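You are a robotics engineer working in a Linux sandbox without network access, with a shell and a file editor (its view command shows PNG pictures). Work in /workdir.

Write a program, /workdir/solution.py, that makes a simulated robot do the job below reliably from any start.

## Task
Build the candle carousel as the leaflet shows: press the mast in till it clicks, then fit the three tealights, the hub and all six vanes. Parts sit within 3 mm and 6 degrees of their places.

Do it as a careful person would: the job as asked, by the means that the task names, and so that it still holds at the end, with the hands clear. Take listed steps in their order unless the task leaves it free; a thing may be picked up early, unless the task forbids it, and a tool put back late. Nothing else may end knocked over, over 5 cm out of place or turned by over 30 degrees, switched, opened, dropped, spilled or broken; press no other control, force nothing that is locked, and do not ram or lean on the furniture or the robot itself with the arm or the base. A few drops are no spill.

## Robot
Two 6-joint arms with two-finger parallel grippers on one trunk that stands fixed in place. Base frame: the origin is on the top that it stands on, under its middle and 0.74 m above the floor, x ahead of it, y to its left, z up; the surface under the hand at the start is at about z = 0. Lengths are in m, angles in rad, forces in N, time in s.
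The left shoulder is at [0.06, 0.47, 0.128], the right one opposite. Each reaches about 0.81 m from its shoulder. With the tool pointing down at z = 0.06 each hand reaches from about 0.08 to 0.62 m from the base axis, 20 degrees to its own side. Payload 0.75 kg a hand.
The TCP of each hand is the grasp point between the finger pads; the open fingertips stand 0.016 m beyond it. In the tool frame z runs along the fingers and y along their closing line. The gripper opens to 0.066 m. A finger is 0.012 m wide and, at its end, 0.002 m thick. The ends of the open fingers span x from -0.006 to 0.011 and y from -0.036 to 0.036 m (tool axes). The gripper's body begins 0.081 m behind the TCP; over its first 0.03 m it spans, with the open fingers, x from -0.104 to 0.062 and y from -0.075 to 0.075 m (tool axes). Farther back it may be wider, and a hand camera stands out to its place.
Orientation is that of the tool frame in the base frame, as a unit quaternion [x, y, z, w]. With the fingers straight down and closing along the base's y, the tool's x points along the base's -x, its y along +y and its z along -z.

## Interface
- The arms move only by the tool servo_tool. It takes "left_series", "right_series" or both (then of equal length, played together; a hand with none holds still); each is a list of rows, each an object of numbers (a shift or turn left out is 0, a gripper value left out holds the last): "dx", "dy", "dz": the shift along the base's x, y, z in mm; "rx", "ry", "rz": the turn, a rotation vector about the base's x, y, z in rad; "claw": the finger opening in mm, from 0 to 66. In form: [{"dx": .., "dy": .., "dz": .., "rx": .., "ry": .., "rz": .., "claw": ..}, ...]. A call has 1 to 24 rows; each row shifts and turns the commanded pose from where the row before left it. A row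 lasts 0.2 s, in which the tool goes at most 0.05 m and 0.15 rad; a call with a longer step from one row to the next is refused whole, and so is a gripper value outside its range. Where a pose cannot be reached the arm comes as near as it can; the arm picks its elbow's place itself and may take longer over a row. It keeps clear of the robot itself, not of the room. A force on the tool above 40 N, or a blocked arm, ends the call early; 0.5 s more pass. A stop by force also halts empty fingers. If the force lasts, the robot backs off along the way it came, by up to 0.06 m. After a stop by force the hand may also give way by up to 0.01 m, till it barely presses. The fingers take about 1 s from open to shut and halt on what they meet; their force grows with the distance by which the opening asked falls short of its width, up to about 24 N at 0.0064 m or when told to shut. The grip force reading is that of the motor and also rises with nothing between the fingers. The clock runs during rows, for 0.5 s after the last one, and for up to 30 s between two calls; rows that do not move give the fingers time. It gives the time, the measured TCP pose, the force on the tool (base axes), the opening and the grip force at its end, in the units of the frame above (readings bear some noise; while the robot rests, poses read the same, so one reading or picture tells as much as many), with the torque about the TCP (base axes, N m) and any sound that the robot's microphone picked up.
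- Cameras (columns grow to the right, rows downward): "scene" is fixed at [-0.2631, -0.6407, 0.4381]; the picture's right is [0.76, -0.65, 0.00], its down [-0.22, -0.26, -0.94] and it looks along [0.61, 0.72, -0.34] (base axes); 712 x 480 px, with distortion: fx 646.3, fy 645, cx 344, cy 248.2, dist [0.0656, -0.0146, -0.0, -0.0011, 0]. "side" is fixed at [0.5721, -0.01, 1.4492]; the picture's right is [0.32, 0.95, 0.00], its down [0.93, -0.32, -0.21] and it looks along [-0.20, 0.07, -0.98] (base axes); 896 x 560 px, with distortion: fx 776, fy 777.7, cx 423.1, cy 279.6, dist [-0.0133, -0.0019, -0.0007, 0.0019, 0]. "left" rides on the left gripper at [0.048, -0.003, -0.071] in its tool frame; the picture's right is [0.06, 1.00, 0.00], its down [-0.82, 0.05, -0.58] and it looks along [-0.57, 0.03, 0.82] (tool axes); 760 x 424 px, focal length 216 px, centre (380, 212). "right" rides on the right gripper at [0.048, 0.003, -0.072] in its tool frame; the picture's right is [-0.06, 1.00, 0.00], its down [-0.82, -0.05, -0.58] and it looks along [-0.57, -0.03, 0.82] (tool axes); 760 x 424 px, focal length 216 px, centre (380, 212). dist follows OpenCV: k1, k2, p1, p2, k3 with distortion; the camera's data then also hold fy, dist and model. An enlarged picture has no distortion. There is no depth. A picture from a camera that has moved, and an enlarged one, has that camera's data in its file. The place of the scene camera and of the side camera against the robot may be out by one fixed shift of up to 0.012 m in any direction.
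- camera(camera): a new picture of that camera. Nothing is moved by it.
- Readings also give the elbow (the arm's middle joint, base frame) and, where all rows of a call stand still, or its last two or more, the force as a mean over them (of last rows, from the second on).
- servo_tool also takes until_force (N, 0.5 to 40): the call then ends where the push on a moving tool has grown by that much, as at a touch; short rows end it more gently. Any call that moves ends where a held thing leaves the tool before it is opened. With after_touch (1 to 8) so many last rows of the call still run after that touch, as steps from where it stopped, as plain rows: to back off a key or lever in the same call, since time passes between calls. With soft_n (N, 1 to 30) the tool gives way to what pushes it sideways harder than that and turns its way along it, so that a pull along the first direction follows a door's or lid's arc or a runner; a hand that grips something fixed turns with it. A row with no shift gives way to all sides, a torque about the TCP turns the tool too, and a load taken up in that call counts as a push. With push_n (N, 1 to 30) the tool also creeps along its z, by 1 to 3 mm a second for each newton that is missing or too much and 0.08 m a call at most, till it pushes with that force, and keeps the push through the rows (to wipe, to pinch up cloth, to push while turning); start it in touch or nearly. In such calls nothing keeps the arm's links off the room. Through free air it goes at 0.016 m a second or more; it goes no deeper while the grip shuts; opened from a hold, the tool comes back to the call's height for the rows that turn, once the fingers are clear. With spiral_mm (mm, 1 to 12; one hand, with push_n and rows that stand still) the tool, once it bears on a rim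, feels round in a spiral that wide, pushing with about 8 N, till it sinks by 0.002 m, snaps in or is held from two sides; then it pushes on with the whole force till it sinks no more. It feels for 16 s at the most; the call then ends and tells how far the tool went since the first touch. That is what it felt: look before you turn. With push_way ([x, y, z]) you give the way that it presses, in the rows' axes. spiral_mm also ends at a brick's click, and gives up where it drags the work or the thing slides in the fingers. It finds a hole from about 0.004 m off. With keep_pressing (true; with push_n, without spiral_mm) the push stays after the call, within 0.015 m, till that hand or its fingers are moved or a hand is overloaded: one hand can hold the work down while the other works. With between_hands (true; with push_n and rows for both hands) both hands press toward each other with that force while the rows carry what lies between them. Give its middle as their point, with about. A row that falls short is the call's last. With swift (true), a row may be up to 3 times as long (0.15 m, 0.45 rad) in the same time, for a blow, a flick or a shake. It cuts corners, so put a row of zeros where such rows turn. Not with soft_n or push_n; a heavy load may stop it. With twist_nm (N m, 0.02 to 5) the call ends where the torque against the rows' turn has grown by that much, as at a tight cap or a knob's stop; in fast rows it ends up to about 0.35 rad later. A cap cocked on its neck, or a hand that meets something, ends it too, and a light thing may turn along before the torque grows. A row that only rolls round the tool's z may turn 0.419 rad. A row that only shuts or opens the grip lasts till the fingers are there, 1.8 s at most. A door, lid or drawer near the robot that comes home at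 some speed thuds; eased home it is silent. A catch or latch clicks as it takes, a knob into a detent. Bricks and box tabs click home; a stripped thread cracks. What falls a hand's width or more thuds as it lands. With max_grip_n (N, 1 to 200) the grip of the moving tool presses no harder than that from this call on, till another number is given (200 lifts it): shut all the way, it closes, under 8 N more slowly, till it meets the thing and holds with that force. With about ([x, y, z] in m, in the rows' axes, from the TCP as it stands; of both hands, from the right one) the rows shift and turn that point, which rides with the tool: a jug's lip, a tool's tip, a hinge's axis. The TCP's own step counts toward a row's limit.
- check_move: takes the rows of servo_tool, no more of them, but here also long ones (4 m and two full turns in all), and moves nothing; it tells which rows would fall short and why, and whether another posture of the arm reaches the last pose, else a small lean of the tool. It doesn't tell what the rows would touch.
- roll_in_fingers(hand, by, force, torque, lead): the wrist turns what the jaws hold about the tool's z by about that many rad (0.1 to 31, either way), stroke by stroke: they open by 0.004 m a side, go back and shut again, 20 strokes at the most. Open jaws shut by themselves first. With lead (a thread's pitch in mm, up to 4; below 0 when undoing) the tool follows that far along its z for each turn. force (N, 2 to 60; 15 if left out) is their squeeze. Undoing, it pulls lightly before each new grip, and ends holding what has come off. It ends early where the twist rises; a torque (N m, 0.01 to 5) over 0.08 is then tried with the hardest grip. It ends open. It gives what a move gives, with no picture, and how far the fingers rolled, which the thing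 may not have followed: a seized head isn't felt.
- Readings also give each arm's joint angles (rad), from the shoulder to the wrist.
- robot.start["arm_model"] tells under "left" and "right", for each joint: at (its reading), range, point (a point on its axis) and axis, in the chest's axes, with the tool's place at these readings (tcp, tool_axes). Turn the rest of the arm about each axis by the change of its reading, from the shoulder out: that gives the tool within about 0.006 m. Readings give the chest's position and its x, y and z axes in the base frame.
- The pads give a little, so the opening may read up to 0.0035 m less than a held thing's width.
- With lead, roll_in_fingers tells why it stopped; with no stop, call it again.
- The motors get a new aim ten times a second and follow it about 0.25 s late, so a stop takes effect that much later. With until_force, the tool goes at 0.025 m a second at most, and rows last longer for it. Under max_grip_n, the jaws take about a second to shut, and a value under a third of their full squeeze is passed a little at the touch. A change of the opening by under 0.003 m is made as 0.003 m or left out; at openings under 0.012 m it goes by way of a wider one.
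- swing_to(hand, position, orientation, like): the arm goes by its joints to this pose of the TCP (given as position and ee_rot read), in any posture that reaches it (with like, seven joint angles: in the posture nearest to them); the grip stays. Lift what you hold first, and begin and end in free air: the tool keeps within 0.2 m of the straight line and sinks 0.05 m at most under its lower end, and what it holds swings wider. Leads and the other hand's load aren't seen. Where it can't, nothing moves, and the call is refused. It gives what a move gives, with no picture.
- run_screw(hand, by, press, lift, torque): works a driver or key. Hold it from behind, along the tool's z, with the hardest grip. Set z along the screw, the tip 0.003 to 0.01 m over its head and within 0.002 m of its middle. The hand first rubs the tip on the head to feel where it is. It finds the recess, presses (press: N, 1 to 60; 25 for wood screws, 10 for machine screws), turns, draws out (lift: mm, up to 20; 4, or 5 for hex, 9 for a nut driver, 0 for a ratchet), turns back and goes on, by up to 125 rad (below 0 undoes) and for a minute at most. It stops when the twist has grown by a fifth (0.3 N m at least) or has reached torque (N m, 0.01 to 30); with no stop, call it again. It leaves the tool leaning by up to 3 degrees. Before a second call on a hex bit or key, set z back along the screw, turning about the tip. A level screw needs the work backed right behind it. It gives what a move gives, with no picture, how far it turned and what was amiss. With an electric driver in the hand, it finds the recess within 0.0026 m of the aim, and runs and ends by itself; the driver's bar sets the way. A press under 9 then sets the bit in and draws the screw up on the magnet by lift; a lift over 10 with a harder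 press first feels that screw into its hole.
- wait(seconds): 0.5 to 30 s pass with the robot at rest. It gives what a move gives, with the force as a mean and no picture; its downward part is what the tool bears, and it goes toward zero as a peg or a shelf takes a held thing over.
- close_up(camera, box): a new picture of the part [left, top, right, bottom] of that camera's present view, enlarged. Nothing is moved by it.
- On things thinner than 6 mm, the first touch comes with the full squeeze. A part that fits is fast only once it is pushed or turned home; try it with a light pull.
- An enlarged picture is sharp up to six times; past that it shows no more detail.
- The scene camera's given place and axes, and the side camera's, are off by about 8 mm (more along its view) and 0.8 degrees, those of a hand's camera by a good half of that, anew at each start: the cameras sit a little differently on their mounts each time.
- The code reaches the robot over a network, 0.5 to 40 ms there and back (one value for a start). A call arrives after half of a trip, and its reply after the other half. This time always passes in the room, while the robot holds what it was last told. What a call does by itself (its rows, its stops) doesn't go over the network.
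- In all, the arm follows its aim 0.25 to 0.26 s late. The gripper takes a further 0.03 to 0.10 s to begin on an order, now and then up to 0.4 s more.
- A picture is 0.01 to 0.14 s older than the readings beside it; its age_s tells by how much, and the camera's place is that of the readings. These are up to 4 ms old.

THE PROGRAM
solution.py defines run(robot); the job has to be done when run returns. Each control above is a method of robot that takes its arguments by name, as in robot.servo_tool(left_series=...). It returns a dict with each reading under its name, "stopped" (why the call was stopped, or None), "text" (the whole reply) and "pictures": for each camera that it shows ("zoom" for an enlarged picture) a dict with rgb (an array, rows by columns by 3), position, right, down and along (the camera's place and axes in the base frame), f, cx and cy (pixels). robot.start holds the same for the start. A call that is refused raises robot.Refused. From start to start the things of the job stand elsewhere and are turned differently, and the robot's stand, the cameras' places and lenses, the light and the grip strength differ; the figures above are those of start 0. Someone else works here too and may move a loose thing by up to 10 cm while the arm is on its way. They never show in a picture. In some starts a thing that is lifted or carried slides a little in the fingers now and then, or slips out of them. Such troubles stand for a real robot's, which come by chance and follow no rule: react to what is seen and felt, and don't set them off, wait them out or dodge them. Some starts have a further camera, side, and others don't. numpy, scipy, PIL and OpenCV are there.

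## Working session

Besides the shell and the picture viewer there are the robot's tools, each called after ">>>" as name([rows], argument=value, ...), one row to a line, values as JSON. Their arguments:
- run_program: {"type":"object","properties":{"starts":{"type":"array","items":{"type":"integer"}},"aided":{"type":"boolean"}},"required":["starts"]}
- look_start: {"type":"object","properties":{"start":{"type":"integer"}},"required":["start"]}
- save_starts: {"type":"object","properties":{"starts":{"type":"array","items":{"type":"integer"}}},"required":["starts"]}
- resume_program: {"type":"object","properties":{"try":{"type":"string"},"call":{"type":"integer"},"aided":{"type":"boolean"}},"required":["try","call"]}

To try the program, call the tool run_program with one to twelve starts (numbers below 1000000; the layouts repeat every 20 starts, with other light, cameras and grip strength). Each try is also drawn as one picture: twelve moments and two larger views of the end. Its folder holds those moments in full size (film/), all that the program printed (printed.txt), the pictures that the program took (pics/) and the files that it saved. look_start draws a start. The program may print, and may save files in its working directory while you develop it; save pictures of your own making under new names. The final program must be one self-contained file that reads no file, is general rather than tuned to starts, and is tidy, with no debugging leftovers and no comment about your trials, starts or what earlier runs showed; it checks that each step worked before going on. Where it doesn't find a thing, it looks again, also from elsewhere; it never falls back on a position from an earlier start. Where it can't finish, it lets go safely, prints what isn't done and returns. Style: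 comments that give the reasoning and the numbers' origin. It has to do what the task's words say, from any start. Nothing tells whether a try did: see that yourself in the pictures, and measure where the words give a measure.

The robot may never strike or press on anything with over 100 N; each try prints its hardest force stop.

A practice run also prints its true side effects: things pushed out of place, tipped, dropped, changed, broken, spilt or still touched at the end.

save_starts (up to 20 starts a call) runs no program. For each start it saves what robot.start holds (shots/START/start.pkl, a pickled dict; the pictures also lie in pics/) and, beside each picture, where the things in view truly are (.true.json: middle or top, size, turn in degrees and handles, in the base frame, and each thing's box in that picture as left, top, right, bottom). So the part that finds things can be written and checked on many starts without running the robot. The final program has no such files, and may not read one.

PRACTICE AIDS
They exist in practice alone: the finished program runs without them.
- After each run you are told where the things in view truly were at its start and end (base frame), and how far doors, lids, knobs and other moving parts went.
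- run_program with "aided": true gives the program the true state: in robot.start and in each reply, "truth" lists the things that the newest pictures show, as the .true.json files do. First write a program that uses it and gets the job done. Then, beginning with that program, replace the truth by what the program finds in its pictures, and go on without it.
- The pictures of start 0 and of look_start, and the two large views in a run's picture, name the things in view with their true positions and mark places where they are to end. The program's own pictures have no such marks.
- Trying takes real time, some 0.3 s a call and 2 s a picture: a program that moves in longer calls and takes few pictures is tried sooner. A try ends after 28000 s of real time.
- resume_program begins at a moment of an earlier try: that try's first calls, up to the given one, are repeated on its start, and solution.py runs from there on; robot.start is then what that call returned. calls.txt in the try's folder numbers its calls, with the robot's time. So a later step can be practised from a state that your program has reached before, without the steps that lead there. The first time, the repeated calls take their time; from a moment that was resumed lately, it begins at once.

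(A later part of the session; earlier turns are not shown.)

```bash
cd /workdir; cat src/b_models.py src/f_scene.py src/h_cell.py
```

```text
# --------------------------------------------------------------------------
# The kit and the gripper. Sizes are in mm and were measured in close-ups.
# The world frame lies on the table under the middle of the work board.
# --------------------------------------------------------------------------

TEAL, PINK, WOOD, BRASS, RED, CLEAR, WICK, WHITE, BLACK, GREY = range(1, 11)
BOARD_HALF, BOARD_TOP = np.array([0.16, 0.4]), 0.009
TABLE_HALF = np.array([0.375, 0.65])    # walls stand right behind its far edge and its left end
HOLDERS = [(x, y) for x in (-90, -15, 60) for y in (-135, -260)]
HOLDER_TOP = 26
STAND = (70, 150)
BASE_RADIUS, BASE_HEIGHT = 82.1, 20
BASE_POSE = shift(-0.01, 0, BOARD_TOP)
POCKET_DEPTH, SOCKET_DEPTH = 6, 14
MAST_LENGTH, NEEDLE_LENGTH = 150, 21     # the needle's length within the hub
HUB_TOP, SLOT_RADIUS = 15.6, 20.55
PEG_LENGTH, SHANK_HEIGHT, SHANK_WIDTH = 14, 13.4, 8.9
HALF_POCKET = np.array([(20.3, 0), (17.5, 4), (13.1, 9.1), (8.7, 13.9), (3.7, 18.5), (-1.5, 21.6), (-7, 23.1),
                        (-12.7, 22.4), (-17.4, 19.1), (-19.6, 14), (-18.9, 9.1), (-15.8, 5), (-13.5, 0)])
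HALF_CUP = np.array([(18.6, 0), (15.9, 3.5), (11.5, 8.6), (7.2, 13.4), (2.2, 17.8), (-2.9, 20.6), (-8.1, 21.5),
                     (-12.9, 20.3), (-16.5, 17.5), (-18, 13.7), (-17.7, 10), (-15.4, 5.4), (-11.2, 0)])
POCKET, CUP = (np.vstack([half, half[-2:0:-1] * [1, -1]]) for half in (HALF_POCKET, HALF_CUP))
WAX_HEIGHT, CUP_HEIGHT = 14.5, 18.4
# In the base's frame; the hearts point outward.
POCKETS = [turn(Z, k * 120 * DEG + math.pi) @ shift(0.05, 0, (BASE_HEIGHT - POCKET_DEPTH) * MM) for k in range(3)]
# In the hub's frame; a vane's frame has its origin where the peg meets the shank, x toward the petal.
# The peg's 0.4 mm of play lets the petal droop. Put in so, a vane also doesn't jam as the hub tips under it.
SLOTS = [turn(Z, k * 60 * DEG) @ shift(SLOT_RADIUS * MM, 0, HUB_TOP * MM) @ turn(Y, 1.5 * DEG) for k in range(6)]
# The petal's frame in the vane's: x along its midrib, z normal to it.
PETAL = shift(0.0207, 0, 0.011) @ turn(X, 31.5 * DEG)


def board_shape():
    outline = rectangle(-160, 160, -400, 400)
    return Shape([Solid(prism(outline, 0, 9), TEAL, False)], 5, rim_edges(outline, 9, TEAL))


def blocks_shape():
    """The six vane holders and the mast's stand, which are glued to the board."""
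    solids = [Solid(chamfered(rounded(-7, 7, -37, 11, 3) + at, 9, HOLDER_TOP, 0.8), WOOD) for at in HOLDERS]
    solids.append(Solid(chamfered(rounded(-16, 16, -16, 16, 3) + STAND, 9, 27, 0.8), WOOD))
    holes = [e for at in HOLDERS for e in hole_edges(rectangle(-2.8, 2.8, -3.8, 3.8) + at, HOLDER_TOP, 1.2, WOOD)]
    return Shape(solids, 1.5, holes)


def base_shape():
    holes = hole_edges(ring(5.2, 20), BASE_HEIGHT, 1.2, WHITE)
    for pocket in POCKETS:
        holes += hole_edges(turned(POCKET + [50, 0], yaw(pocket)), BASE_HEIGHT, 1.15, WHITE)
    return Shape([Solid(prism(ring(BASE_RADIUS, 48), 0, BASE_HEIGHT), WHITE)], 2, holes)


def mast_shape():
    return Shape([Solid(lathe([(4, 0), (5, 1), (5, 14.5)], 24), BRASS),
                  Solid(lathe([(11, 14), (11, 16.8), (6.3, 21.6)], 24), BRASS),
                  Solid(lathe([(6.25, 15), (6.25, 127.5), (4.2, 129)], 24), BRASS),
                  Solid(lathe([(2, 128), (2, 147), (0.3, 150)], 12), GREY)], 1.5)


def hub_shape():
    slot = rectangle(SLOT_RADIUS - 3.7, SLOT_RADIUS + 3.7, -2.75, 2.75)
    holes = [e for k in range(6) for e in hole_edges(turned(slot, k * 60 * DEG), HUB_TOP, 1.25, WOOD)]
    return Shape([Solid(lathe([(27.1, 0), (28.1, 1), (28.1, HUB_TOP - 1), (27.1, HUB_TOP)], 48), WOOD),
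                  Solid(lathe([(7.5, 5), (7.5, 30.5), (4.9, 33.7), (3.7, 34)], 24), WOOD)], 1, holes)


def vane_shape():
    t = np.arange(28) * 2 * math.pi / 28
    petal = np.c_[33 * (1 - np.cos(t)), 16.43 * np.sin(t) * (1 - 0.3 * np.cos(t))]
    return Shape([Solid(box(-4.45, 35.5, -SHANK_WIDTH / 2, SHANK_WIDTH / 2, 0, SHANK_HEIGHT), WOOD),
                  Solid(chamfered(rectangle(-3.5, 3.5, -2.5, 2.5), 1, -PEG_LENGTH, 1), WOOD),
                  Solid(apply(PETAL, prism(petal, -0.85, 0.85) * MM) / MM, PINK)], 1)


def tealight_shape():
    """Red wax in a clear, tapering cup. The bright red ends at the wax's far edge, and at the cup's near rim."""
    halves = (slice(0, 13), list(range(12, 24)) + [0])
    wax = CUP * [1, 0.975] - np.minimum(CUP[:, :1], 0) * [0.025, 0]
    edges = (wall_edges(wax, WAX_HEIGHT, 1, RED) + wall_edges(CUP, CUP_HEIGHT, -1, RED)
             + wall_edges(grown(CUP, 1.05), CUP_HEIGHT, 1, CLEAR) + wall_edges(grown(CUP, -1), 0, -1, CLEAR))
    return Shape([Solid(prism(grown(CUP, 0.3)[half], 0, CUP_HEIGHT), None, False) for half in halves]
                 + [Solid(prism(grown(CUP, -1)[half], 1, WAX_HEIGHT), RED, False) for half in halves]
                 + [Solid(prism(ring(0.8, 20) - [0.7, 0], WAX_HEIGHT, 24), WICK)], 1, edges)


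TIP = np.array([0.00355, 0, 0.0157])    # between the ends of the fingers, in the tool frame
WIDE_OPEN = 0.066


def finger_section(z):
    """A finger tapers to 10 x 1.6 mm; its inner face leans by 6 degrees, so that the tips meet first."""
    back = TIP[2] / MM - z
    return at_height(rectangle(-1.4 - 0.377 * back, 8.5 + 0.199 * back, 0.108 * back, 1.6 + 0.448 * back), z)


@functools.cache
def fingers_shape(opening_mm):
    solids = []
    for side in (1, -1):
        def placed(points):
            return (points + [0, opening_mm / 2, 0]) * [1, side, 1]
        end = Solid(placed(np.vstack([finger_section(15.7), finger_section(-26)])), BLACK)
        end.edges = [e[:4] + (False,) + e[5:] for e in end.edges if max(e[0][2], e[1][2]) > 0]
        shoulder = np.vstack([finger_section(-26), at_height(rectangle(-24, 21.5, 6, 25.5), -42)])
        heel = np.vstack([shoulder[4:], box(-27.5, 30, 7.3, 29, -63, -51)])
        solids += [end] + [Solid(placed(p), BLACK, False) for p in (shoulder, heel, box(-20, 22, 8.4, 29, -82, -62))]
    return Shape(solids, 1.5)


def gripper_shape():
    """Rail, motor, wrist, hand camera with its stalk, and the housing opposite to it."""
    boxes = [(-40, 32, -75, 75, -108, -80), (-42, 34, -24, 24, -146, -108), (-40, 40, -40, 40, -230, -146),
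             (39, 63, -11, 11, -100, -73), (30, 42, -4, 4, -92, -82),
             (-105, -56, -24, 24, -138, -84), (-60, -38, -16, 16, -134, -106)]
    return Shape([Solid(box(*b), BLACK, False) for b in boxes], 1)


BOARD, BLOCKS, BASE, MAST, HUB, VANE, TEALIGHT, GRIPPER = (
    board_shape(), blocks_shape(), base_shape(), mast_shape(), hub_shape(), vane_shape(), tealight_shape(),
    gripper_shape())
SHAPES = {"mast": MAST, "tealight": TEALIGHT, "hub": HUB, "vane": VANE}
VANE.entry, VANE.datum, VANE.least_share = -PEG_LENGTH * MM * Z, np.zeros(3), 0.52
# Brass and glass show their outlines poorly.
MAST.least_share, MAST.fuzz = 0.4, 0.3 * MM
TEALIGHT.least_share, TEALIGHT.fuzz = 0.45, 0.3 * MM
# --------------------------------------------------------------------------
# What stands where, how near an arm comes to it, and routes around it
# --------------------------------------------------------------------------

ROUTE_MARGIN = 0.016
ROWS_PER_RAD = np.array([11, 11, 10, 7, 7, 7])      # roughly, from the row limits and each joint's lever
# Balls (link, x, y, z, radius in mm) that cover an arm; those of the fingers move with the opening.
ARM_BALLS = ([(0, 0, 0, 200, 40), (0, 30, 0, 290, 50), (1, 0, 0, 0, 55), (2, 0, 0, 0, 45)]
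             + [(1, 0, 0, z, 42) for z in (60, 120, 180, 240)]
             + [(3, 0, 0, -160, 45), (3, -4, 0, -125, 42), (3, 51, 0, -86, 20), (3, -80, 0, -111, 38)]
             + [(3, x, y, -94, 27) for x in (-22, 14) for y in (-58, -20, 20, 58)])
LINK_BALLS = 9     # the first nine are the arm without its hand
FINGER_BALLS = [(3, 2, 10, 7), (2, 5, 0, 9), (1, 9, -13, 13), (0, 13, -30, 19), (-12, 18, -54, 18), (14, 18, -54, 18),
                (1, 19, -72, 22)]


def arm_balls(arm, q, opening=None, loaded=True):
    """Centres and radii of the balls around an arm and what it holds, for stacked angles."""
    half = (arm.opening if opening is None else opening) / 2 / MM
    balls = ARM_BALLS + [(3, x, side * (y + half), z, r) for x, y, z, r in FINGER_BALLS for side in (1, -1)]
    if arm.held and loaded:
        balls = balls + [(3, *point, 4) for point in apply(arm.grip, arm.held.shape.outposts()) / MM]
    balls = np.array(balls, float)
    poses = links(arm.calibration.base, q)[..., balls[:, 0].astype(int), :3, :]
    return (poses @ np.c_[balls[:, 1:4] * MM, np.ones(len(balls))][..., None])[..., 0], balls[:, 4] * MM


def leaflet_gap(points):
    """Distance from the leaflet, which leans away by 30 degrees behind the board, wherever along it it stands."""
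    x, y, z = np.moveaxis(points, -1, 0)
    return np.maximum(np.maximum((0.165 - x) * 0.87 + z * 0.49, z - 0.27), np.abs(y) - 0.27)


class Scene:
    def __init__(self, arms):
        self.arms = arms
        self.board = Thing("board", BOARD, np.eye(4))
        self.blocks = Thing("blocks", BLOCKS, np.eye(4))
        self.base = Thing("base", BASE, BASE_POSE)
        self.parts = [Thing("mast", MAST, shift(STAND[0] * MM, STAND[1] * MM, 0.013))]      # first sought in its stand
        self._cloud = None, None

    @property
    def fixed(self):
        return [self.board, self.blocks, self.base]

    @property
    def things(self):
        return self.fixed + self.parts

    def seated(self, name):
        return [p for p in self.parts if p.name == name and p.seat]

    def loose(self, name=None):
        return [p for p in self.standing()[1:] if name in (None, p.name) and not p.seat]

    def rotor(self):
        """The hub on its needle, and the vanes that turn with it."""
        return self.seated("hub") + self.seated("vane")

    def reseat(self):
        """Put what is assembled back on its true place, which the last look may have seen a millimetre off."""
        self.base.pose = BASE_POSE
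        for part in self.seated("mast") + self.seated("tealight") + self.rotor():
            part.pose = part.seat.pose

    def spin_rotor(self, angle):
        seat = self.seated("hub")[0].seat
        seat.local = seat.local @ turn(Z, angle)
        self.reseat()

    def note_spin(self):
        """Take the hub's turn, as just seen, for that of its seat."""
        hub = self.seated("hub")[0]
        hub.seat.local = shift(*hub.seat.local[:3, 3]) @ turn(Z, yaw(hub.pose))

    def standing(self):
        """The small things that are in nobody's hand."""
        return [self.blocks] + [p for p in self.parts if all(p is not arm.held for arm in self.arms)]

    def floor_gap(self, points):
        """Distance from the table, the board and the base."""
        z = points[..., 2]
        board = np.maximum((np.abs(points[..., :2]) - BOARD_HALF).max(-1), z - BOARD_TOP)
        base = np.maximum(np.linalg.norm(points[..., :2] - self.base.pose[:2, 3], axis=-1) - BASE_RADIUS * MM,
                          z - BOARD_TOP - BASE_HEIGHT * MM)
        return np.minimum(np.minimum(z, board), base)

    def room_gap(self, points):
        """Distance from all big things: also the leaflet, the walls, the robot's trunk and the arms' feet."""
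        walls = (TABLE_HALF[1] + 0.005 - np.abs(points[..., 1]), TABLE_HALF[0] - points[..., 0])
        gap = np.min([self.floor_gap(points), leaflet_gap(points), *walls], axis=0)
        feet = [arm.calibration.base[:2, 3] for arm in self.arms]
        posts = [(foot, radius, top) for foot in feet for radius, top in ((0.112, 0.025), (0.08, 0.17))]
        for centre, radius, top in posts + [(sum(feet) / 2 - [0.06, 0], 0.055, 1.0)]:
            away = np.linalg.norm(points[..., :2] - centre, axis=-1) - radius
            gap = np.minimum(gap, np.maximum(away, points[..., 2] - top))
        return gap

    def cloud(self):
        standing = self.standing()
        key = b"".join(t.pose.tobytes() for t in standing)
        if key != self._cloud[0]:
            self._cloud = key, cKDTree(np.vstack([apply(t.pose, t.shape.skin(4)[0]) for t in standing]))
        return self._cloud[1]

    def arm_gap(self, arm, q, opening=None, other=True, loaded=True):
        """How near the whole arm comes to anything, for stacked angles; coarse and on the safe side."""
        centres, radii = arm_balls(arm, q, opening, loaded)
        gaps = np.minimum(self.room_gap(centres), 0.1)
        low = centres[..., 2] - radii < 0.24
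        gaps[low] = np.minimum(gaps[low], self.cloud().query(centres[low], distance_upper_bound=0.08)[0] - 1 * MM)
        gaps = (gaps - radii).min(-1)
        # Folded tighter than this, the hand would come near its own upper arm.
        gaps = np.minimum(gaps, 0.2 * (2.95 - q[..., 2] - 0.5 * np.maximum(0, q[..., 4] - 1.2)) + ROUTE_MARGIN)
        if other:
            gaps = np.minimum(gaps, ball_gap(centres, radii, *arm_balls(arm.other, arm.other.q)))
        return gaps

    def link_gap(self, arm, q):
        """How near an arm comes to the room and the mast, leaving out its hand."""
        centres, radii = arm_balls(arm, q)
        centres, radii = centres[..., :LINK_BALLS, :], radii[:LINK_BALLS]
        return (np.minimum(self.room_gap(centres), self.cloud().query(centres)[0]) - radii).min(-1)

    def hand_gap(self, tool, opening, things):
        """How near a hand comes to the room and to some things; good to about a millimetre."""
        fingers = fingers_shape(round(opening / MM))
        corners = apply(tool, np.vstack([fingers.corners, GRIPPER.corners]))
        gap = min(self.room_gap(corners).min(), self.floor_gap(apply(tool, fingers.skin(9)[0])).min(), 0.03)
        back = inverse(tool)
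        for thing in things:
            if gap < 0:
                break
            gap = min(gap, gap_to_hand(back @ thing.pose, thing.shape, fingers, gap))
        return gap

    def route(self, arm, goal, opening=None, other=True):
        """Way points from where the arm is to the goal's angles; None if no way is found."""
        ends = np.array([arm.q, goal])
        end_balls = arm_balls(arm, ends, opening)[0]
        end_gaps = self.arm_gap(arm, ends, opening, other)

        def advance(a, b):
            """The last free angles on the straight way from a to b; b itself if all are free."""
            q = np.linspace(a, b, 3 + int(4 * np.linalg.norm((b - a) * ROWS_PER_RAD)))
            # Near its ends a route may be as tight as they are, but it has to get clear soon.
            away = np.linalg.norm(arm_balls(arm, q, opening)[0][:, None] - end_balls, axis=-1).max(-1)
            needed = np.minimum(ROUTE_MARGIN, (end_gaps - 1.5 * MM + 0.15 * away).min(-1))
            count = np.cumprod(self.arm_gap(arm, q, opening, other) >= needed).sum()
            return b if count == len(q) else q[max(count - 3, 0)]

        if advance(ends[0], goal) is goal:
            return [goal]
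        # The obvious detours, up or back from either end, are tried first.
        detours = arm.angles(np.array([shift(z=up) @ pose @ shift(z=-back) for pose in arm.tool(ends) for up, back in
< truncated lines 282-296 >
...def grow(tree, target):
        way = tree[np.argmin(np.linalg.norm((np.array([way[-1] for way in tree]) - target) * ROWS_PER_RAD, axis=1))]
        tree.append(way + [advance(way[-1], target)])
        return tree[-1]

    for count in range(rounds):
        tree, other = trees[count % 2], trees[1 - count % 2]
        if count // 2 < len(detours):
            target = detours[count // 2]
        else:
            around = tree[rng.integers(len(tree))][-1] if count % 4 < 2 else ends[0] + rng.random() * (ends[1] - ends[0])
            target = around + rng.uniform(0.3, 1.6) * rng.normal([0, -0.15, -0.05, 0, 0, 0], [0.25, 0.25, 0.25, 0.2, 0.3, 0.2])
            target = np.clip(target, np.maximum(LOWEST + 2 * END_MARGIN, [-9, -9, 0.5, -9, 0.3, -9]), HIGHEST - 2 * END_MARGIN)
        way = grow(tree, target)
        rest = grow(other, way[-1])
        if rest[-1] is way[-1]:
            return (way + rest[-2::-1])[::1 - 2 * (count % 2)]
    return None


def straightened(way, advance):
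    """A way with its corners cut: from each point on to the farthest one that can be reached straight."""
    points = [a + share * (b - a) for a, b in zip(way, way[1:]) for share in (0, 0.25, 0.5, 0.75)] + [way[-1]]
    kept = [0]
    while kept[-1] < len(points) - 1:
        kept.append(next(k for k in range(len(points) - 1, kept[-1], -1)
                         if k == kept[-1] + 1 or advance(points[kept[-1]], points[k]) is points[k]))
    return [points[k] for k in kept]


def ball_gap(centres, radii, other_centres, other_radii):
    square = (stack_dot(centres, centres)[..., None] + stack_dot(other_centres, other_centres)[..., None, :]
              - 2 * centres @ np.swapaxes(other_centres, -1, -2))
    return (np.sqrt(np.maximum(square, 0)) - radii[:, None] - other_radii).min((-1, -2))


def gap_to_hand(pose, shape, fingers, enough):
    """Distance of a shape (posed in the tool frame) from the hand; `enough` if it is farther than that."""
    middle = np.array([-0.02, 0, -0.07])
    if np.linalg.norm(apply(pose, shape.centre) - middle) > shape.radius + 0.13 + enough:
        return enough
    points = apply(pose, np.vstack([shape.skin(3)[0], shape.corners]))
    gap = enough
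    for hand, doubt in ((fingers, 0), (GRIPPER, 4 * MM)):     # the gripper's body is known less well
        reach = gap + doubt
        near = points[np.all((points > hand.corners.min(0) - reach) & (points < hand.corners.max(0) + reach), axis=1)]
        if len(near):
            gap = min(gap, hand.distance(near).min() - doubt)
    tips = fingers.corners[fingers.corners[:, 2] > 0]
    return min(gap, shape.distance(apply(inverse(pose), tips)).min())
# --------------------------------------------------------------------------
# Both arms in the scene: travelling, looking, and the opening survey
# --------------------------------------------------------------------------

# Tool poses for the right arm in the robot's frame (mirrored for the left): x, y, z (m), then its
# turn about the vertical and its leans about its own y and x (degrees). They were chosen so that
# every place in reach is seen from several sides, and every joint swings far enough to tell its
# offset from the others'. All keep the arm above the mast, and clear of the leaflet and the wall.
SURVEY = [(0.26, -0.20, 0.30, -10, -5, -5), (0.15, -0.11, 0.25, 20, -5, -20), (0.15, -0.09, 0.23, -30, 20, -25),
          (0.42, -0.33, 0.25, -135, 35, 30), (0.18, -0.37, 0.22, -40, 10, -27), (0.22, -0.43, 0.18, 35, 0, -25),
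          (0.37, -0.06, 0.23, 165, 35, -5), (0.44, -0.38, 0.23, 170, -5, 0)]
PARKED = (0.28, -0.42, 0.28, 0, 0, 0)


def board_agreement(view, poses, pixels, teal):
    """For stacked camera poses: how well teal pixels fall on the bare board, and the others off it."""
    rays = np.c_[(pixels - view.middle) / view.f, np.ones(len(pixels))] @ np.swapaxes(poses[:, :3, :3], 1, 2)
    eyes = poses[:, None, :3, 3]
    slope = rays[..., :2] / np.maximum(-rays[..., 2:], 0.05)
    on_board = -(np.abs(eyes[..., :2] + slope * (eyes[..., 2:] - BOARD_TOP)) - BOARD_HALF).max(-1)
    off_base = np.linalg.norm(eyes[..., :2] + slope * (eyes[..., 2:] - 0.02) - [-0.01, 0], axis=-1) - 0.088
    return np.clip(np.minimum(on_board, off_base) / 0.006, -1, 1) @ teal / len(pixels)


def search_camera(view, spread):
    """A rough camera pose from the board's outline alone, by a narrowing random search."""
    rng = np.random.default_rng(0)
    pixels = rng.integers(0, view.size, (2500, 2))
    pixels = pixels[view.mask(BLACK)[pixels[:, 1], pixels[:, 0]] < 100][:1200]
    teal = view.mask(TEAL)[pixels[:, 1], pixels[:, 0]] / 127.5 - 1
    steps = rng.normal(size=(600, 6)) * spread
    for _ in range(9):
        poses = np.array([moved(view.pose, step) for step in steps])
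        score = board_agreement(view, poses, pixels, teal) - 0.001 * ((steps / spread) ** 2).sum(1)
        best = steps[np.argsort(-score)[:25]]
        steps = np.vstack([best[:5], rng.multivariate_normal(best.mean(0), 1.5 * np.cov(best.T), 200)])
    return moved(view.pose, best[0])


class Cell:
    def __init__(self, robot):
        self.robot = robot
        self.arms = self.left, self.right = Arm(robot, "left"), Arm(robot, "right")
        self.left.other, self.right.other = self.right, self.left
        self.scene = Scene(self.arms)

    def posture(self, arm, x, y, z, spin, lean_y, lean_x):
        s = SIDE[arm.side]
        R = rot(s * spin * DEG * Z) @ DOWN @ rot(np.array([s * lean_x, lean_y, 0]) * DEG)
        return arm.angles(arm.calibration.base @ inverse(arm.shoulder) @ frame(R, (x, s * y, z)))

    def travel(self, arm, goal, opening=None, meeting=False):
        """Take the arm to these angles by a clear route; the other arm makes way unless they are to meet."""
        widest = max(arm.opening, opening or 0)
        # Leave room for the short moves that follow.
        if not meeting and ball_gap(*arm_balls(arm, goal, widest), *arm_balls(arm.other, arm.other.q)) < 0.06:
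            self.park(arm.other, make_way=False)
        way = self.scene.route(arm, goal, widest)
        if way is None and not meeting and self.scene.route(arm, goal, widest, other=False):
            self.park(arm.other, make_way=False)
            way = self.scene.route(arm, goal, widest)
        if way is None:
            raise Trouble("no clear route")
        self.drive(arm, way, opening)

    def drive(self, arm, way, opening=None):
        path = []
        for a, b in zip([arm.q] + way, way):
            # Each stretch eases out, so that the lagging arm cuts no corner and comes to rest evenly.
            rows = np.vstack([a, arm.rows_between(a, b, 1.0)])
            path += list(rows[1:-1]) + [b + 0.3 * (rows[-2] - b), b]
        arm.follow(np.array(path), opening)

    def park(self, arm, make_way=True):
        goal = self.posture(arm, *PARKED)
        if np.abs(goal - arm.q).max() > 0.05:
            if make_way:
                return self.travel(arm, goal)
            way = self.scene.route(arm, goal)
            if way is None:
                raise Trouble("the arms are in each other's way")
            self.drive(arm, way)

    def look(self, arm, at=None, radius=0.0):
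        """A picture from the hand's camera; given a ball (m), an enlarged one of just that."""
        if at is None:
            picture = self.robot.camera(camera=arm.side)["pictures"][arm.side]
            arm.casts += filter(None, [colour_cast(picture["rgb"])])
        else:
            whole = self.robot.start["pictures"][arm.side]
            size = np.array(whole["rgb"].shape[1::-1])
            x, y, depth = apply(inverse(arm.pose @ arm.calibration.mount), at)
            depth = max(depth, 0.02)
            # Enlarged pictures gain detail up to six times.
            half = size / 2 * np.clip(2 * whole["f"] * radius / depth / size[1], 1 / 6, 1)
            middle = np.clip(whole["f"] * np.array([x, y]) / depth + [whole["cx"], whole["cy"]], half, size - half)
            box_px = np.r_[middle - half, middle + half].round().astype(int).tolist()
            picture = self.robot.close_up(camera=arm.side, box=box_px)["pictures"]["zoom"]
        return self.view_of(arm, picture)

    def view_of(self, arm, picture):
        view = View(picture, arm.pose @ arm.calibration.mount, np.median(arm.casts or [(0, 0)], axis=0))
        view.arm, view.read_angles = arm, arm.read_angles
        view.blockers = [Thing("fingers", fingers_shape(round(a.opening / MM)), a.pose) for a in self.arms]
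        view.blockers.append(Thing("gripper", GRIPPER, arm.other.pose))
        return view

    def in_view(self, arm, thing):
        """Whether a hand's camera would show a thing well from where it is."""
        view = self.view_of(arm, self.robot.start["pictures"][arm.side])
        points = apply(thing.pose, thing.shape.outposts())
        pixels, depth = view.project(points)
        seen = view.inside(pixels, depth, 20) & view.unhidden(points, [t for t in self.scene.things if t is not thing])
        return np.linalg.norm(view.pose[:3, 3] - thing.middle) < 0.27 and seen.mean() > 0.55

    def viewpoint(self, arm, thing, back, lean=(0, 45), unlike=()):
        """Angles from which the hand's camera sees a thing well, from a direction unlike some others."""
        at = thing.middle
        R = np.array([rot(tip * DEG * heading(azimuth)) @ DOWN @ rot(spin * DEG * Z)
                      for tip in range(lean[0], lean[1] + 1, 15) for azimuth in range(0, 360, 30)
                      for spin in range(0, 360, 45)])
        tools = np.tile(np.eye(4), (len(R), 1, 1))
        tools[:, :3, :3], tools[:, :3, 3] = R, at - back * R[:, :, 2]
        q = arm.angles(tools, 1)
        usable = np.flatnonzero(~np.isnan(q).any(1))
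        if not len(usable):
            return None
        usable = usable[self.scene.arm_gap(arm, q[usable], other=False) > ROUTE_MARGIN]
        q, eyes = q[usable], (tools[usable] @ arm.calibration.mount)[:, :3, 3]
        cost = awkwardness(q) + 0.03 * np.linalg.norm((q - arm.q) * ROWS_PER_RAD, axis=1)
        for eye in unlike:
            cost += 3 * (unit(eyes - at) @ unit(eye - at)).clip(0) ** 4
        points = apply(thing.pose, thing.shape.outposts())
        others = [t for t in self.scene.things if t is not thing]
        best = np.argsort(cost)[:25]
        for k in best:
            cost[k] += 4 * (1 - unhidden(eyes[k], points, others).mean())
        return q[best[np.argmin(cost[best])]] if len(best) else None

    def localise(self, view, roughly):
        """Fit the camera to the board and what is fixed on it. Gives the fit."""
        fixed, things = self.scene.fixed, self.scene.things
        expected, tool = view.pose, view.blockers[self.arms.index(view.arm)]
        movers = [view, tool]
        if roughly:
            motion = search_camera(view, np.array([0.02, 0.02, 0.008, 0.06, 0.06, 0.06])) @ inverse(view.pose)
            view.pose, tool.pose = motion @ view.pose, motion @ tool.pose
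            fit_edges([(view, t) for t in fixed[::2]], movers, things, (20, 12, 8), prior(0.02, 0.1), expected)
        return fit_edges([(view, t) for t in fixed], movers, things, (8, 5, 3, 2, 2, 1), prior(0.02, 0.1), expected)

    def calibrate_with(self, view):
        calibration = view.arm.calibration
        expected = view.pose
        fit = self.localise(view, len(calibration.sightings) < 3)
        if fit.share < 0.5 and len(calibration.sightings) >= 3:
            self.repose(view)
            fit = self.localise(view, True)
        log(view.arm.side, "share %.2f" % fit.share, fit.count, np.array(apart(expected, view.pose)) / [MM, DEG])
        if fit.share >= 0.45 and fit.count > 100:
            calibration.sightings.append((view.read_angles, view.pose, fit.information))
            calibration.refit()
        else:
            self.repose(view)

    def repose(self, view):
        """Put a view where the present calibration says it was."""
        tool = view.arm.calibration.tool(view.read_angles)
        view.pose = tool @ view.arm.calibration.mount
        view.blockers[self.arms.index(view.arm)].pose = tool

    def find_board(self, views):
        """Move the world's origin from the robot to the board's middle, as the first pictures show it."""
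        guesses = []
        for view in views:
            seen_from = view.pose
            view.pose = shift(-0.35) @ seen_from      # only the middle of the search: the board is within reach
            guesses.append(search_camera(view, np.array([0.08, 0.1, 0.008, 0.06, 0.06, 0.1]))[:2, 3] - seen_from[:2, 3])
        log("board", guesses)
        for arm in self.arms:
            arm.calibration.nominal_base = shift(*np.mean(guesses, axis=0)) @ arm.shoulder
            arm.calibration.adopt(arm.calibration.errors)

    def sight_fingers(self, arm, views):
        """The board can't tell how the camera is turned about the tool's axis; the fingers in its picture do."""
        fingers = Thing("fingers", fingers_shape(round(arm.opening / MM)), np.eye(4))
        views = [copy.copy(view) for view in views]
        for view in views:
            view.pose, view.blockers = arm.calibration.mount, []
        fit = fit_edges([(view, fingers) for view in views], views, [], (4, 3, 2, 1, 0.5), prior(0.002, 0.02))
        log("fingers", fit.share, difference(arm.calibration.mount, views[0].pose) * 1e3, np.array(fit.doubt()) * 1e3)
        if fit.share > 0.4:
            arm.calibration.finger_sighting = views[0].pose, fit.information / len(views)
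            arm.calibration.refit()

    def sweep(self, arm, postures):
        """Views from those of some postures that are free; each one also improves the calibration."""
        views = []
        for posture in postures:
            goal = self.posture(arm, *posture)
            if not np.isnan(goal).any() and self.scene.arm_gap(arm, goal[None], other=False)[0] > ROUTE_MARGIN:
                with contextlib.suppress(Trouble):
                    self.travel(arm, goal)
                    views.append(self.look(arm))
                    self.calibrate_with(views[-1])
        return views

    def survey(self):
        """Look over the table with both hands' cameras, and calibrate the arms on the way. Gives the views."""
        views = []
        for arm in self.arms:
            arm.anchor()
            # Until the board is found, stay above the tallest thing on it, the mast.
            arm.go(frame(arm.pose[:3, :3], np.maximum(arm.pose[:3, 3], [0, -1, 0.24])), 0.04, opening=WIDE_OPEN)
            self.drive(arm, [self.posture(arm, *SURVEY[0])])
            views.append(self.look(arm))
        self.find_board(views)
        for view in views:
            self.repose(view)
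            self.calibrate_with(view)
        for arm in self.arms:
            views += self.sweep(arm, SURVEY[1:])
            self.sight_fingers(arm, [view for view in views if view.arm is arm][:4])
        return views
```

```bash
cd /workdir; cat src/i_grasps.py
```

```text
# --------------------------------------------------------------------------
# Ways to hold each part, and which of them an arm can use where
# --------------------------------------------------------------------------

HOVER = 0.045           # how far back from a grasp the hand stops to look
LIFT = 0.035            # takes a peg out of its hole and over the blocks beside it
OVER = 0.016            # how far over a seat's mouth a part is held for a look
SPARE_OPENINGS = (0.016, 0.011, 0.007)      # beyond a part's width: ample, and for tight places
LEAST_GAP = 1.5 * MM    # about twice the error of a corrected move
MEETING_TURNS = Rotation.from_euler("ZXY", list(itertools.product((-40, -20, 0, 20, 40), (-25, 0, 25), range(0, 360, 30))),
                                    degrees=True).as_matrix()


class Grasp:
    """`hold` is the tool's pose in the part's frame; `seats` tells if the part may be put in its place so."""

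    def __init__(self, hold, width, cost=0.0, seats=True):
        self.hold, self.width, self.cost, self.seats = hold, width, cost, seats


def pinches(centre, closing, approach, width, depth, leans, cost=0.0, seats=True):
    """Grasps on one pair of faces (mm), leaning about the closing line, with the camera on either side.

    The fingertips go `depth` beyond the centre.
    """
    for lean in leans:
        z = rot(closing * lean * DEG) @ approach
        for y in (closing, -closing):
            R = np.c_[np.cross(y, z), y, z]
            hold = frame(R, (np.array(centre) + depth * z) * MM - R @ TIP)
            yield Grasp(hold, width * MM, cost + 0.5 * (lean / 45) ** 2, seats)


def mast_grasps():
    for azimuth in range(0, 180, 20):
        for grasp in pinches((0, 0, 112), heading(azimuth), -Z, 12.5, 3, range(-90, 91, 15)):
            # The camera can't see the foot from straight above it.
            grasp.cost += 3 * (np.linalg.norm(apply(grasp.hold, [0.048, 0, -0.072])[:2]) < 0.035)
            yield grasp
        yield from pinches((0, 0, 60), heading(azimuth), -Z, 12.5, 3, (-120, -90, -60, 60, 90, 120), 1, False)


def hub_grasps():
    for azimuth in range(0, 180, 20):
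        yield from pinches((0, 0, 24), heading(azimuth), -Z, 15, 3, range(-45, 46, 15))
        yield from pinches((0, 0, 5), heading(azimuth), Z, 56.2, 3, range(-60, 61, 30), 1, False)


def tealight_grasps():
    """Across the lobes, or from a straight flank to the lobe opposite."""
    for azimuth in (90, 135, 225):
        closing = heading(azimuth)
        extent = CUP @ closing[:2]
        lobe = CUP[np.argmax(extent)]
        along = lobe - closing[:2] * (lobe @ closing[:2] - (extent.max() + extent.min()) / 2)
        yield from pinches((*along, CUP_HEIGHT - 4), closing, -Z, np.ptp(extent), 3, range(-50, 51, 10))
        # For one that has fallen over.
        yield from pinches((*along, 6), closing, Z, np.ptp(extent), 3, range(-100, 101, 25), 1, False)


def vane_grasps():
    for x in (2, 7, 12):
        yield from pinches((x, 0, 8), Y, -Z, SHANK_WIDTH, 3, range(-60, 61, 15), 0.02 * x)
    for x in (13, 27):
        yield from pinches((x, 0, 3), Y, Z, SHANK_WIDTH, 2, range(-45, 46, 15), 0.5, False)
    for side in (1, -1):
        yield from pinches((14, side * 1, SHANK_HEIGHT / 2), Z, -side * Y, SHANK_HEIGHT, 2, range(-45, 46, 15), 0.5, False)
        yield from pinches((0, side * 1, -8), X, -side * Y, 7, 2, range(-30, 31, 30), 1, False)
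    # Across the shank's edges, for one that lies aslant.
    for roll in (-60, -35, -17, 17, 35, 60):
        closing = rot(roll * DEG * X) @ Z
        width = np.abs(closing) @ [0, SHANK_WIDTH, SHANK_HEIGHT]
        for side in (1, -1):
            yield from pinches((14, 0, SHANK_HEIGHT / 2), closing, side * np.cross(X, closing), width, 2.5,
                               range(-40, 41, 20), 1.2, False)
    for closing, width in ((X, 7), (Y, 5)):
        yield from pinches((0, 0, -9), closing, Z, width, 3, range(-60, 61, 20), 0.6, False)
    # On the petal, 9 mm in from its edge, which leaves all of the shank free for the other hand.
    R = PETAL[:3, :3]
    for x, y, inward in ((40, 8, -90), (40, -8, 90), (54, 5, -130), (54, -5, 130), (57, 0, 180)):
        centre = apply(PETAL, np.array([x, y, 0]) * MM) / MM
        yield from pinches(centre, R @ Z, R @ heading(inward), 1.7, 1, range(-30, 31, 15), 0.2, False)


@functools.cache
def grasps_of(name):
    """Those of a part's grasps in which the closing fingers meet nothing but the two faces."""
    grasps = {"mast": mast_grasps, "hub": hub_grasps, "tealight": tealight_grasps, "vane": vane_grasps}[name]()
    return [g for g in grasps
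            if gap_to_hand(inverse(g.hold), SHAPES[name], fingers_shape(round(g.width / MM + 3)), 0.01) > 0.5 * MM]


class Reach:
    """An arm at a part with a grasp: the tool's pose, the angles at the hover before it, and how far to open."""

    def __init__(self, arm, grasp, tool, hover, cost, seat=None):
        self.arm, self.grasp, self.tool, self.hover, self.cost, self.seat = arm, grasp, tool, hover, cost, seat
        self.opening = None


def awkwardness(q):
    """Grows toward a straight elbow or wrist, where the calibration and the control are at their worst."""
    return 0.08 / (q[..., 2] - 0.4) + 0.08 / (np.abs(q[..., 4]) - 0.15) + 0.04 * q[..., 3] ** 2


def reaches(arm, grasps, pose, up, seat=None):
    """The grasps of a part at a pose that are in an arm's reach, also `up` higher and drawn back."""
    if not grasps:
        return []
    tools = pose @ np.array([g.hold for g in grasps])
    q = arm.angles(np.array([tools, tools @ shift(z=-HOVER), shift(z=up) @ tools]), 1)
    cost = awkwardness(q[0]) + np.where(np.abs(q - q[0]).max((0, 2)) < 0.8, 0, np.nan)
    cost += seat.cost if seat else 0
    return [Reach(arm, g, tools[k], q[1 if seat is None else 2, k], cost[k] + g.cost / 2, seat)
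            for k, g in enumerate(grasps) if np.isfinite(cost[k])]


def cheapest(options, check, count, tries=150):
    """Check options from the cheapest on, till `count` have passed; the check may add to their cost."""
    passed = []
    for option in sorted(options, key=lambda o: o.cost)[:tries]:
        if len(passed) >= count and option.cost > passed[count - 1].cost:
            break
        if check(option):
            passed = sorted(passed + [option], key=lambda o: o.cost)
    return passed[:count]


class Seat:
    """Where a part is to go: a pose on a support, entered from `depth` above; the hub may first have to `spin`."""

    def __init__(self, support, local, depth, cost=0.0, spin=0.0):
        self.support, self.local, self.depth, self.cost, self.spin = support, local, depth, cost, spin

    @property
    def pose(self):
        return self.support.pose @ turn(Z, self.spin) @ self.local


class Pair:
    """A pick and a placing; with a `meeting`, they are for different hands."""

    def __init__(self, pick, placing):
        self.pick, self.placing, self.meeting = pick, placing, None

    @property
    def cost(self):
        return self.pick.cost + self.placing.cost + (self.meeting[0].cost if self.meeting else 0)


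def beside(grasp):
    """How far to open a hand that is close beside the other."""
    return min(max(grasp.width + 0.013, 0.016), WIDE_OPEN)


@functools.cache
def hands_apart(first, second):
    """Whether either of two hands can come and go while the other holds the same part."""
    for mine, theirs in ((first, second), (second, first)):
        fingers = fingers_shape(round(beside(mine) / MM))
        for back, shape in itertools.product((0, 0.012, 0.028), (fingers_shape(round(theirs.width / MM)), GRIPPER)):
            if gap_to_hand(inverse(mine.hold @ shift(z=-back)) @ theirs.hold, shape, fingers, 0.005) < 2.5 * LEAST_GAP:
                return False
    return True


def about_mast(angle):
    return BASE_POSE @ turn(Z, angle) @ inverse(BASE_POSE)


class Planner:
    def __init__(self, scene):
        self.scene, self.arms = scene, scene.arms

    def has_room(self, reach, thing):
        """Whether the hand fits round the part and can come and go; chooses the opening."""
        arm, scene = reach.arm, self.scene
        # A part that is already held a little deeper than planned may drop the last bit into its seat.
        tool = shift(z=0.004 * (arm.held is thing)) @ reach.tool
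        pose = tool @ inverse(reach.grasp.hold)
        others = [t for t in scene.standing() if t is not thing]
        if reach.seat and reach.seat.spin:
            others = [Thing(t.name, t.shape, about_mast(reach.seat.spin) @ t.pose) if t in scene.rotor() else t for t in others]
        best = -1
        for spare in SPARE_OPENINGS:
            opening = min(max(reach.grasp.width + spare, 0.014), WIDE_OPEN)
            gap = 1
            for back in (0, 0.012, 0.028):
                if gap > 0:
                    gap = min(gap, scene.hand_gap(tool @ shift(z=-back), opening,
                                                  others + [Thing(thing.name, thing.shape, pose)]))
            if gap > best + 1 * MM:
                best, reach.opening = gap, opening
            if gap > 2 * LEAST_GAP:
                break
        if best < LEAST_GAP or scene.hand_gap(shift(z=0.02) @ reach.tool, reach.grasp.width, others) < LEAST_GAP:
            return False
        link_gap = scene.link_gap(arm, np.array([arm.angles(reach.tool, 1), reach.hover])).min()
        reach.cost += LEAST_GAP / best + max(0.05 - link_gap, 0) / 0.05
        return link_gap > 0.012

    def picks(self, arm, thing, grasps, count):
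        return cheapest(self.ways_to_take(arm, thing, grasps), lambda reach: self.has_room(reach, thing), count)

    def ways_to_take(self, arm, thing, grasps):
        options = reaches(arm, grasps, thing.pose, LIFT)
        for reach in options:
            reach.cost += 2 * ((arm, reach.grasp) in thing.shunned)
        return options

    def placings(self, arm, thing, grasps, seats):
        """For each grasp that can, its best way to a seat."""
        options = [reach for seat in seats for reach in reaches(arm, grasps, seat.pose, seat.depth + OVER, seat)]
        for reach in options:
            reach.cost += 2 * ((arm, reach.grasp) in thing.shunned)
        return [best for grasp in grasps for best in
                cheapest([o for o in options if o.grasp is grasp], lambda reach: self.has_room(reach, thing), 1, 3)]

    def direct(self, thing, seats, holding=None, check=lambda pair: True):
        """The best pick (or the grasp that a hand is `holding`) and placing in one grasp; None if there is none."""
        grasps, pairs = [g for g in grasps_of(thing.name) if g.seats], []
        for arm in [holding.arm] if holding else self.arms:
            picks = {reach.grasp: reach for reach in ([holding] if holding else self.ways_to_take(arm, thing, grasps))}
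            pairs += [Pair(picks[placing.grasp], placing) for seat in seats
                      for placing in reaches(arm, list(picks), seat.pose, seat.depth + OVER, seat)]
        room, best, checks = {holding: True}, None, 0
        for pair in sorted(pairs, key=lambda p: p.cost):
            if best and pair.cost >= best.cost or checks > 150:
                break
            for reach in (pair.pick, pair.placing):
                if reach not in room:
                    room[reach], checks = self.has_room(reach, thing), checks + 0.25
                if not room[reach]:
                    break
            else:
                if not best or pair.cost < best.cost:
                    checks += 1
                    if check(pair) and (not best or pair.cost < best.cost):
                        best = pair
        return best

    def spots(self, thing):
        """Free places on the board, in reach of both arms, to stand a part on."""
        others = cKDTree(np.vstack([apply(t.pose, t.shape.corners)[:, :2] for t in self.scene.standing() if t is not thing]))
        spots = []
        for x, y in itertools.product((-0.13, -0.1, -0.06), np.arange(-0.2, 0.21, 0.04)):
            free = min(others.query([x, y])[0], math.hypot(x - self.scene.base.pose[0, 3], y) - BASE_RADIUS * MM)
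            if free > thing.shape.radius + 0.008:
                spots.append((abs(y) + 0.2 * max(0.05 - free, 0) / 0.05, x, y))
        return [Seat(self.scene.board, shift(x, y, BOARD_TOP) @ turn(Z, spin * DEG), 0.0, cost)
                for cost, x, y in sorted(spots)[:4] for spin in range(0, 360, 30)]

    def by_way_of_board(self, thing, seats, holding=None):
        """A pick, and a place to stand the part on from which another grasp can seat it."""
        onward = {}

        def leads_on(pair):
            spot = pair.placing.seat
            if spot not in onward and len(onward) < 16:
                pose, thing.pose = thing.pose, spot.pose
                onward[spot] = self.direct(thing, seats)
                thing.pose = pose
            return onward.get(spot) is not None

        return self.direct(thing, self.spots(thing), holding, leads_on)

    def meeting(self, giver, given, taker, taken, thing):
        """Where two hands can hold a part at once, with these grasps: (giver's reach, taker's reach), or None."""
        scene = self.scene
        # The hands face each other across the robot, and neither points upward.
        z1, z2 = given.hold[:3, 2], taken.hold[:3, 2]
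        across = unit(z1 - z2)
        down = unit(np.cross(across, np.cross(z1 + z2 + 0.01 * given.hold[:3, 0], across)))
        toward = SIDE[giver.side] * Y
        R = (MEETING_TURNS @ np.c_[toward, -Z, np.cross(toward, -Z)] @ np.c_[across, down, np.cross(across, down)].T)
        R = R[((R @ z1)[:, 2] < 0.2) & ((R @ z2)[:, 2] < 0.2)]
        middle = (giver.calibration.base[1, 3] + taker.calibration.base[1, 3]) / 2
        places = np.array(list(itertools.product((-0.17, -0.11, -0.03), middle + np.arange(-2, 3) * 0.11, (0.08, 0.13, 0.2, 0.27))))
        places = places[np.minimum(scene.cloud().query(places)[0], scene.room_gap(places)) > 0.05]
        poses = np.tile(np.eye(4), (len(places), len(R), 1, 1))
        poses[..., :3, :3], poses[..., :3, 3] = R, places[:, None] - R @ thing.shape.centre
        poses = poses.reshape(-1, 4, 4)
        hands = (giver, given), (taker, taken)
        # Low is better: what slips from there stays near.
        cost = 4 * poses[:, 2, 3] + sum(awkwardness(arm.angles(poses @ grasp.hold, 1)) for arm, grasp in hands)
        order = np.argsort(cost)[:min(600, np.isfinite(cost).sum())]
        for batch in np.split(order, range(40, len(order), 40)):
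            q = np.array([arm.angles(np.array([poses[batch] @ g.hold, poses[batch] @ g.hold @ shift(z=-HOVER)]), 1)
                          for arm, g in hands])
            free = np.abs(q[:, 0] - q[:, 1]).max((0, 2)) < 0.8
            for (arm, grasp), angles in zip(hands, q):
                if free.any():
                    free[free] = scene.arm_gap(arm, angles[:, free], beside(grasp), False, False).min(0) > ROUTE_MARGIN
            for k in np.flatnonzero(free):
                pose, points = poses[batch[k]], apply(poses[batch[k]], thing.shape.outposts())
                balls = [arm_balls(arm, q[i, 0, k], beside(grasp), False) for i, (arm, grasp) in enumerate(hands)]
                if (min(scene.room_gap(points).min(), scene.cloud().query(points)[0].min()) > ROUTE_MARGIN + 4 * MM
                        and min(ball_gap(*(b[:LINK_BALLS] for b in balls[i]), *balls[1 - i]) for i in (0, 1)) > 0.01):
                    both = (Reach(giver, given, pose @ given.hold, q[0, 0, k], cost[batch[k]]),
                            Reach(taker, taken, pose @ taken.hold, q[1, 1, k], 0))
                    both[0].opening, both[1].opening = beside(given), beside(taken)
                    return both
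        return None

    def from_hand_to_hand(self, thing, seats, holding=None, twice=False):
        """A pick for one hand (or the grasp it is `holding`), and a placing for the other, that can meet.

        A vane whose shank the first grasp blocks is passed `twice`: first to a pinch on its petal.
        """
        grasps, pairs = grasps_of(thing.name), []
        for giver in [holding.arm] if holding else self.arms:
            picks = [holding] if holding else self.picks(giver, thing, grasps, 14)
            placings = picks and self.placings(giver if twice else giver.other, thing, [g for g in grasps if g.seats], seats)
            if twice and placings:
                last = min(placings, key=lambda reach: reach.cost)
                placings = [Reach(giver.other, g, None, None, last.cost + g.cost + 2 * ((giver.other, g) in thing.shunned), last.seat)
                            for g in grasps if g.width < 3 * MM and hands_apart(g, last.grasp)]
            pairs += [Pair(pick, placing) for pick in picks for placing in placings]
        pairs = (p for p in sorted(pairs, key=lambda p: p.cost) if hands_apart(p.pick.grasp, p.placing.grasp))
        best = None
        for count, pair in enumerate(itertools.islice(pairs, 25)):
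            if best and (count > 5 or pair.cost + 0.8 > best.cost):
                break
            pair.meeting = self.meeting(pair.pick.arm, pair.pick.grasp, pair.placing.arm, pair.placing.grasp, thing)
            if pair.meeting and (not best or pair.cost < best.cost):
                best = pair
        return best

    def plan(self, thing, seats, holding=None):
        """How to get a part nearer to its seat: in one grasp if possible, else in two."""
        pair = self.direct(thing, seats, holding) if not holding or holding.grasp.seats else None
        if not pair and thing.shape in (TEALIGHT, HUB) and (not holding or holding.grasp.seats):
            pair = self.by_way_of_board(thing, seats, holding)
        return (pair or self.from_hand_to_hand(thing, seats, holding)
                or (self.from_hand_to_hand(thing, seats, holding, True) if thing.shape is VANE else None))

    def drag(self, arm, tool, angle):
        """Angles that carry a tool round the mast, as far toward `angle` as the arm can go and draw back from.

        Also gives how far the hub then turns: the open fingers travel about 12 degrees before they meet the shank.
        """
        play = math.copysign(12 * DEG, angle)
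        spins = np.linspace(0, angle + play, 2 + int(abs(angle + play) / 0.1))
        tools = np.array([about_mast(spin) @ tool for spin in spins])
        q = arm.angles(np.array([tools, tools @ shift(z=-HOVER)]), 1)
        steady = np.abs(np.diff(q, axis=1, prepend=q[:, :1])).max((0, 2)) < 0.3
        count = np.cumprod(steady).sum()
        if count:
            centres, radii = arm_balls(arm, q[:, :count])
            count = np.cumprod((self.scene.room_gap(centres) - radii).min((0, 2)) > 0.01).sum()
        spin = spins[max(count - 1, 0)]
        return q[0, 1:count], spin - play if abs(spin) > abs(play) else 0.0

    def crank(self, arms, angle):
        """The best reach round a seated vane's shank for turning the hub by about `angle`: (reach, vane), or None."""
        options = []
        for arm, vane in itertools.product(arms, self.scene.seated("vane")):
            for reach in reaches(arm, [g for g in grasps_of("vane") if g.seats], vane.pose, 0):
                done = abs(self.drag(arm, reach.tool, angle)[1])
                reach.cost, reach.vane = reach.cost + 3 * (abs(angle) - done), vane
                if done > min(abs(angle) / 2, 0.3):
                    options.append(reach)
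        best = cheapest(options, lambda reach: self.has_room(reach, reach.vane), 1)
        return best[0] if best else None
```

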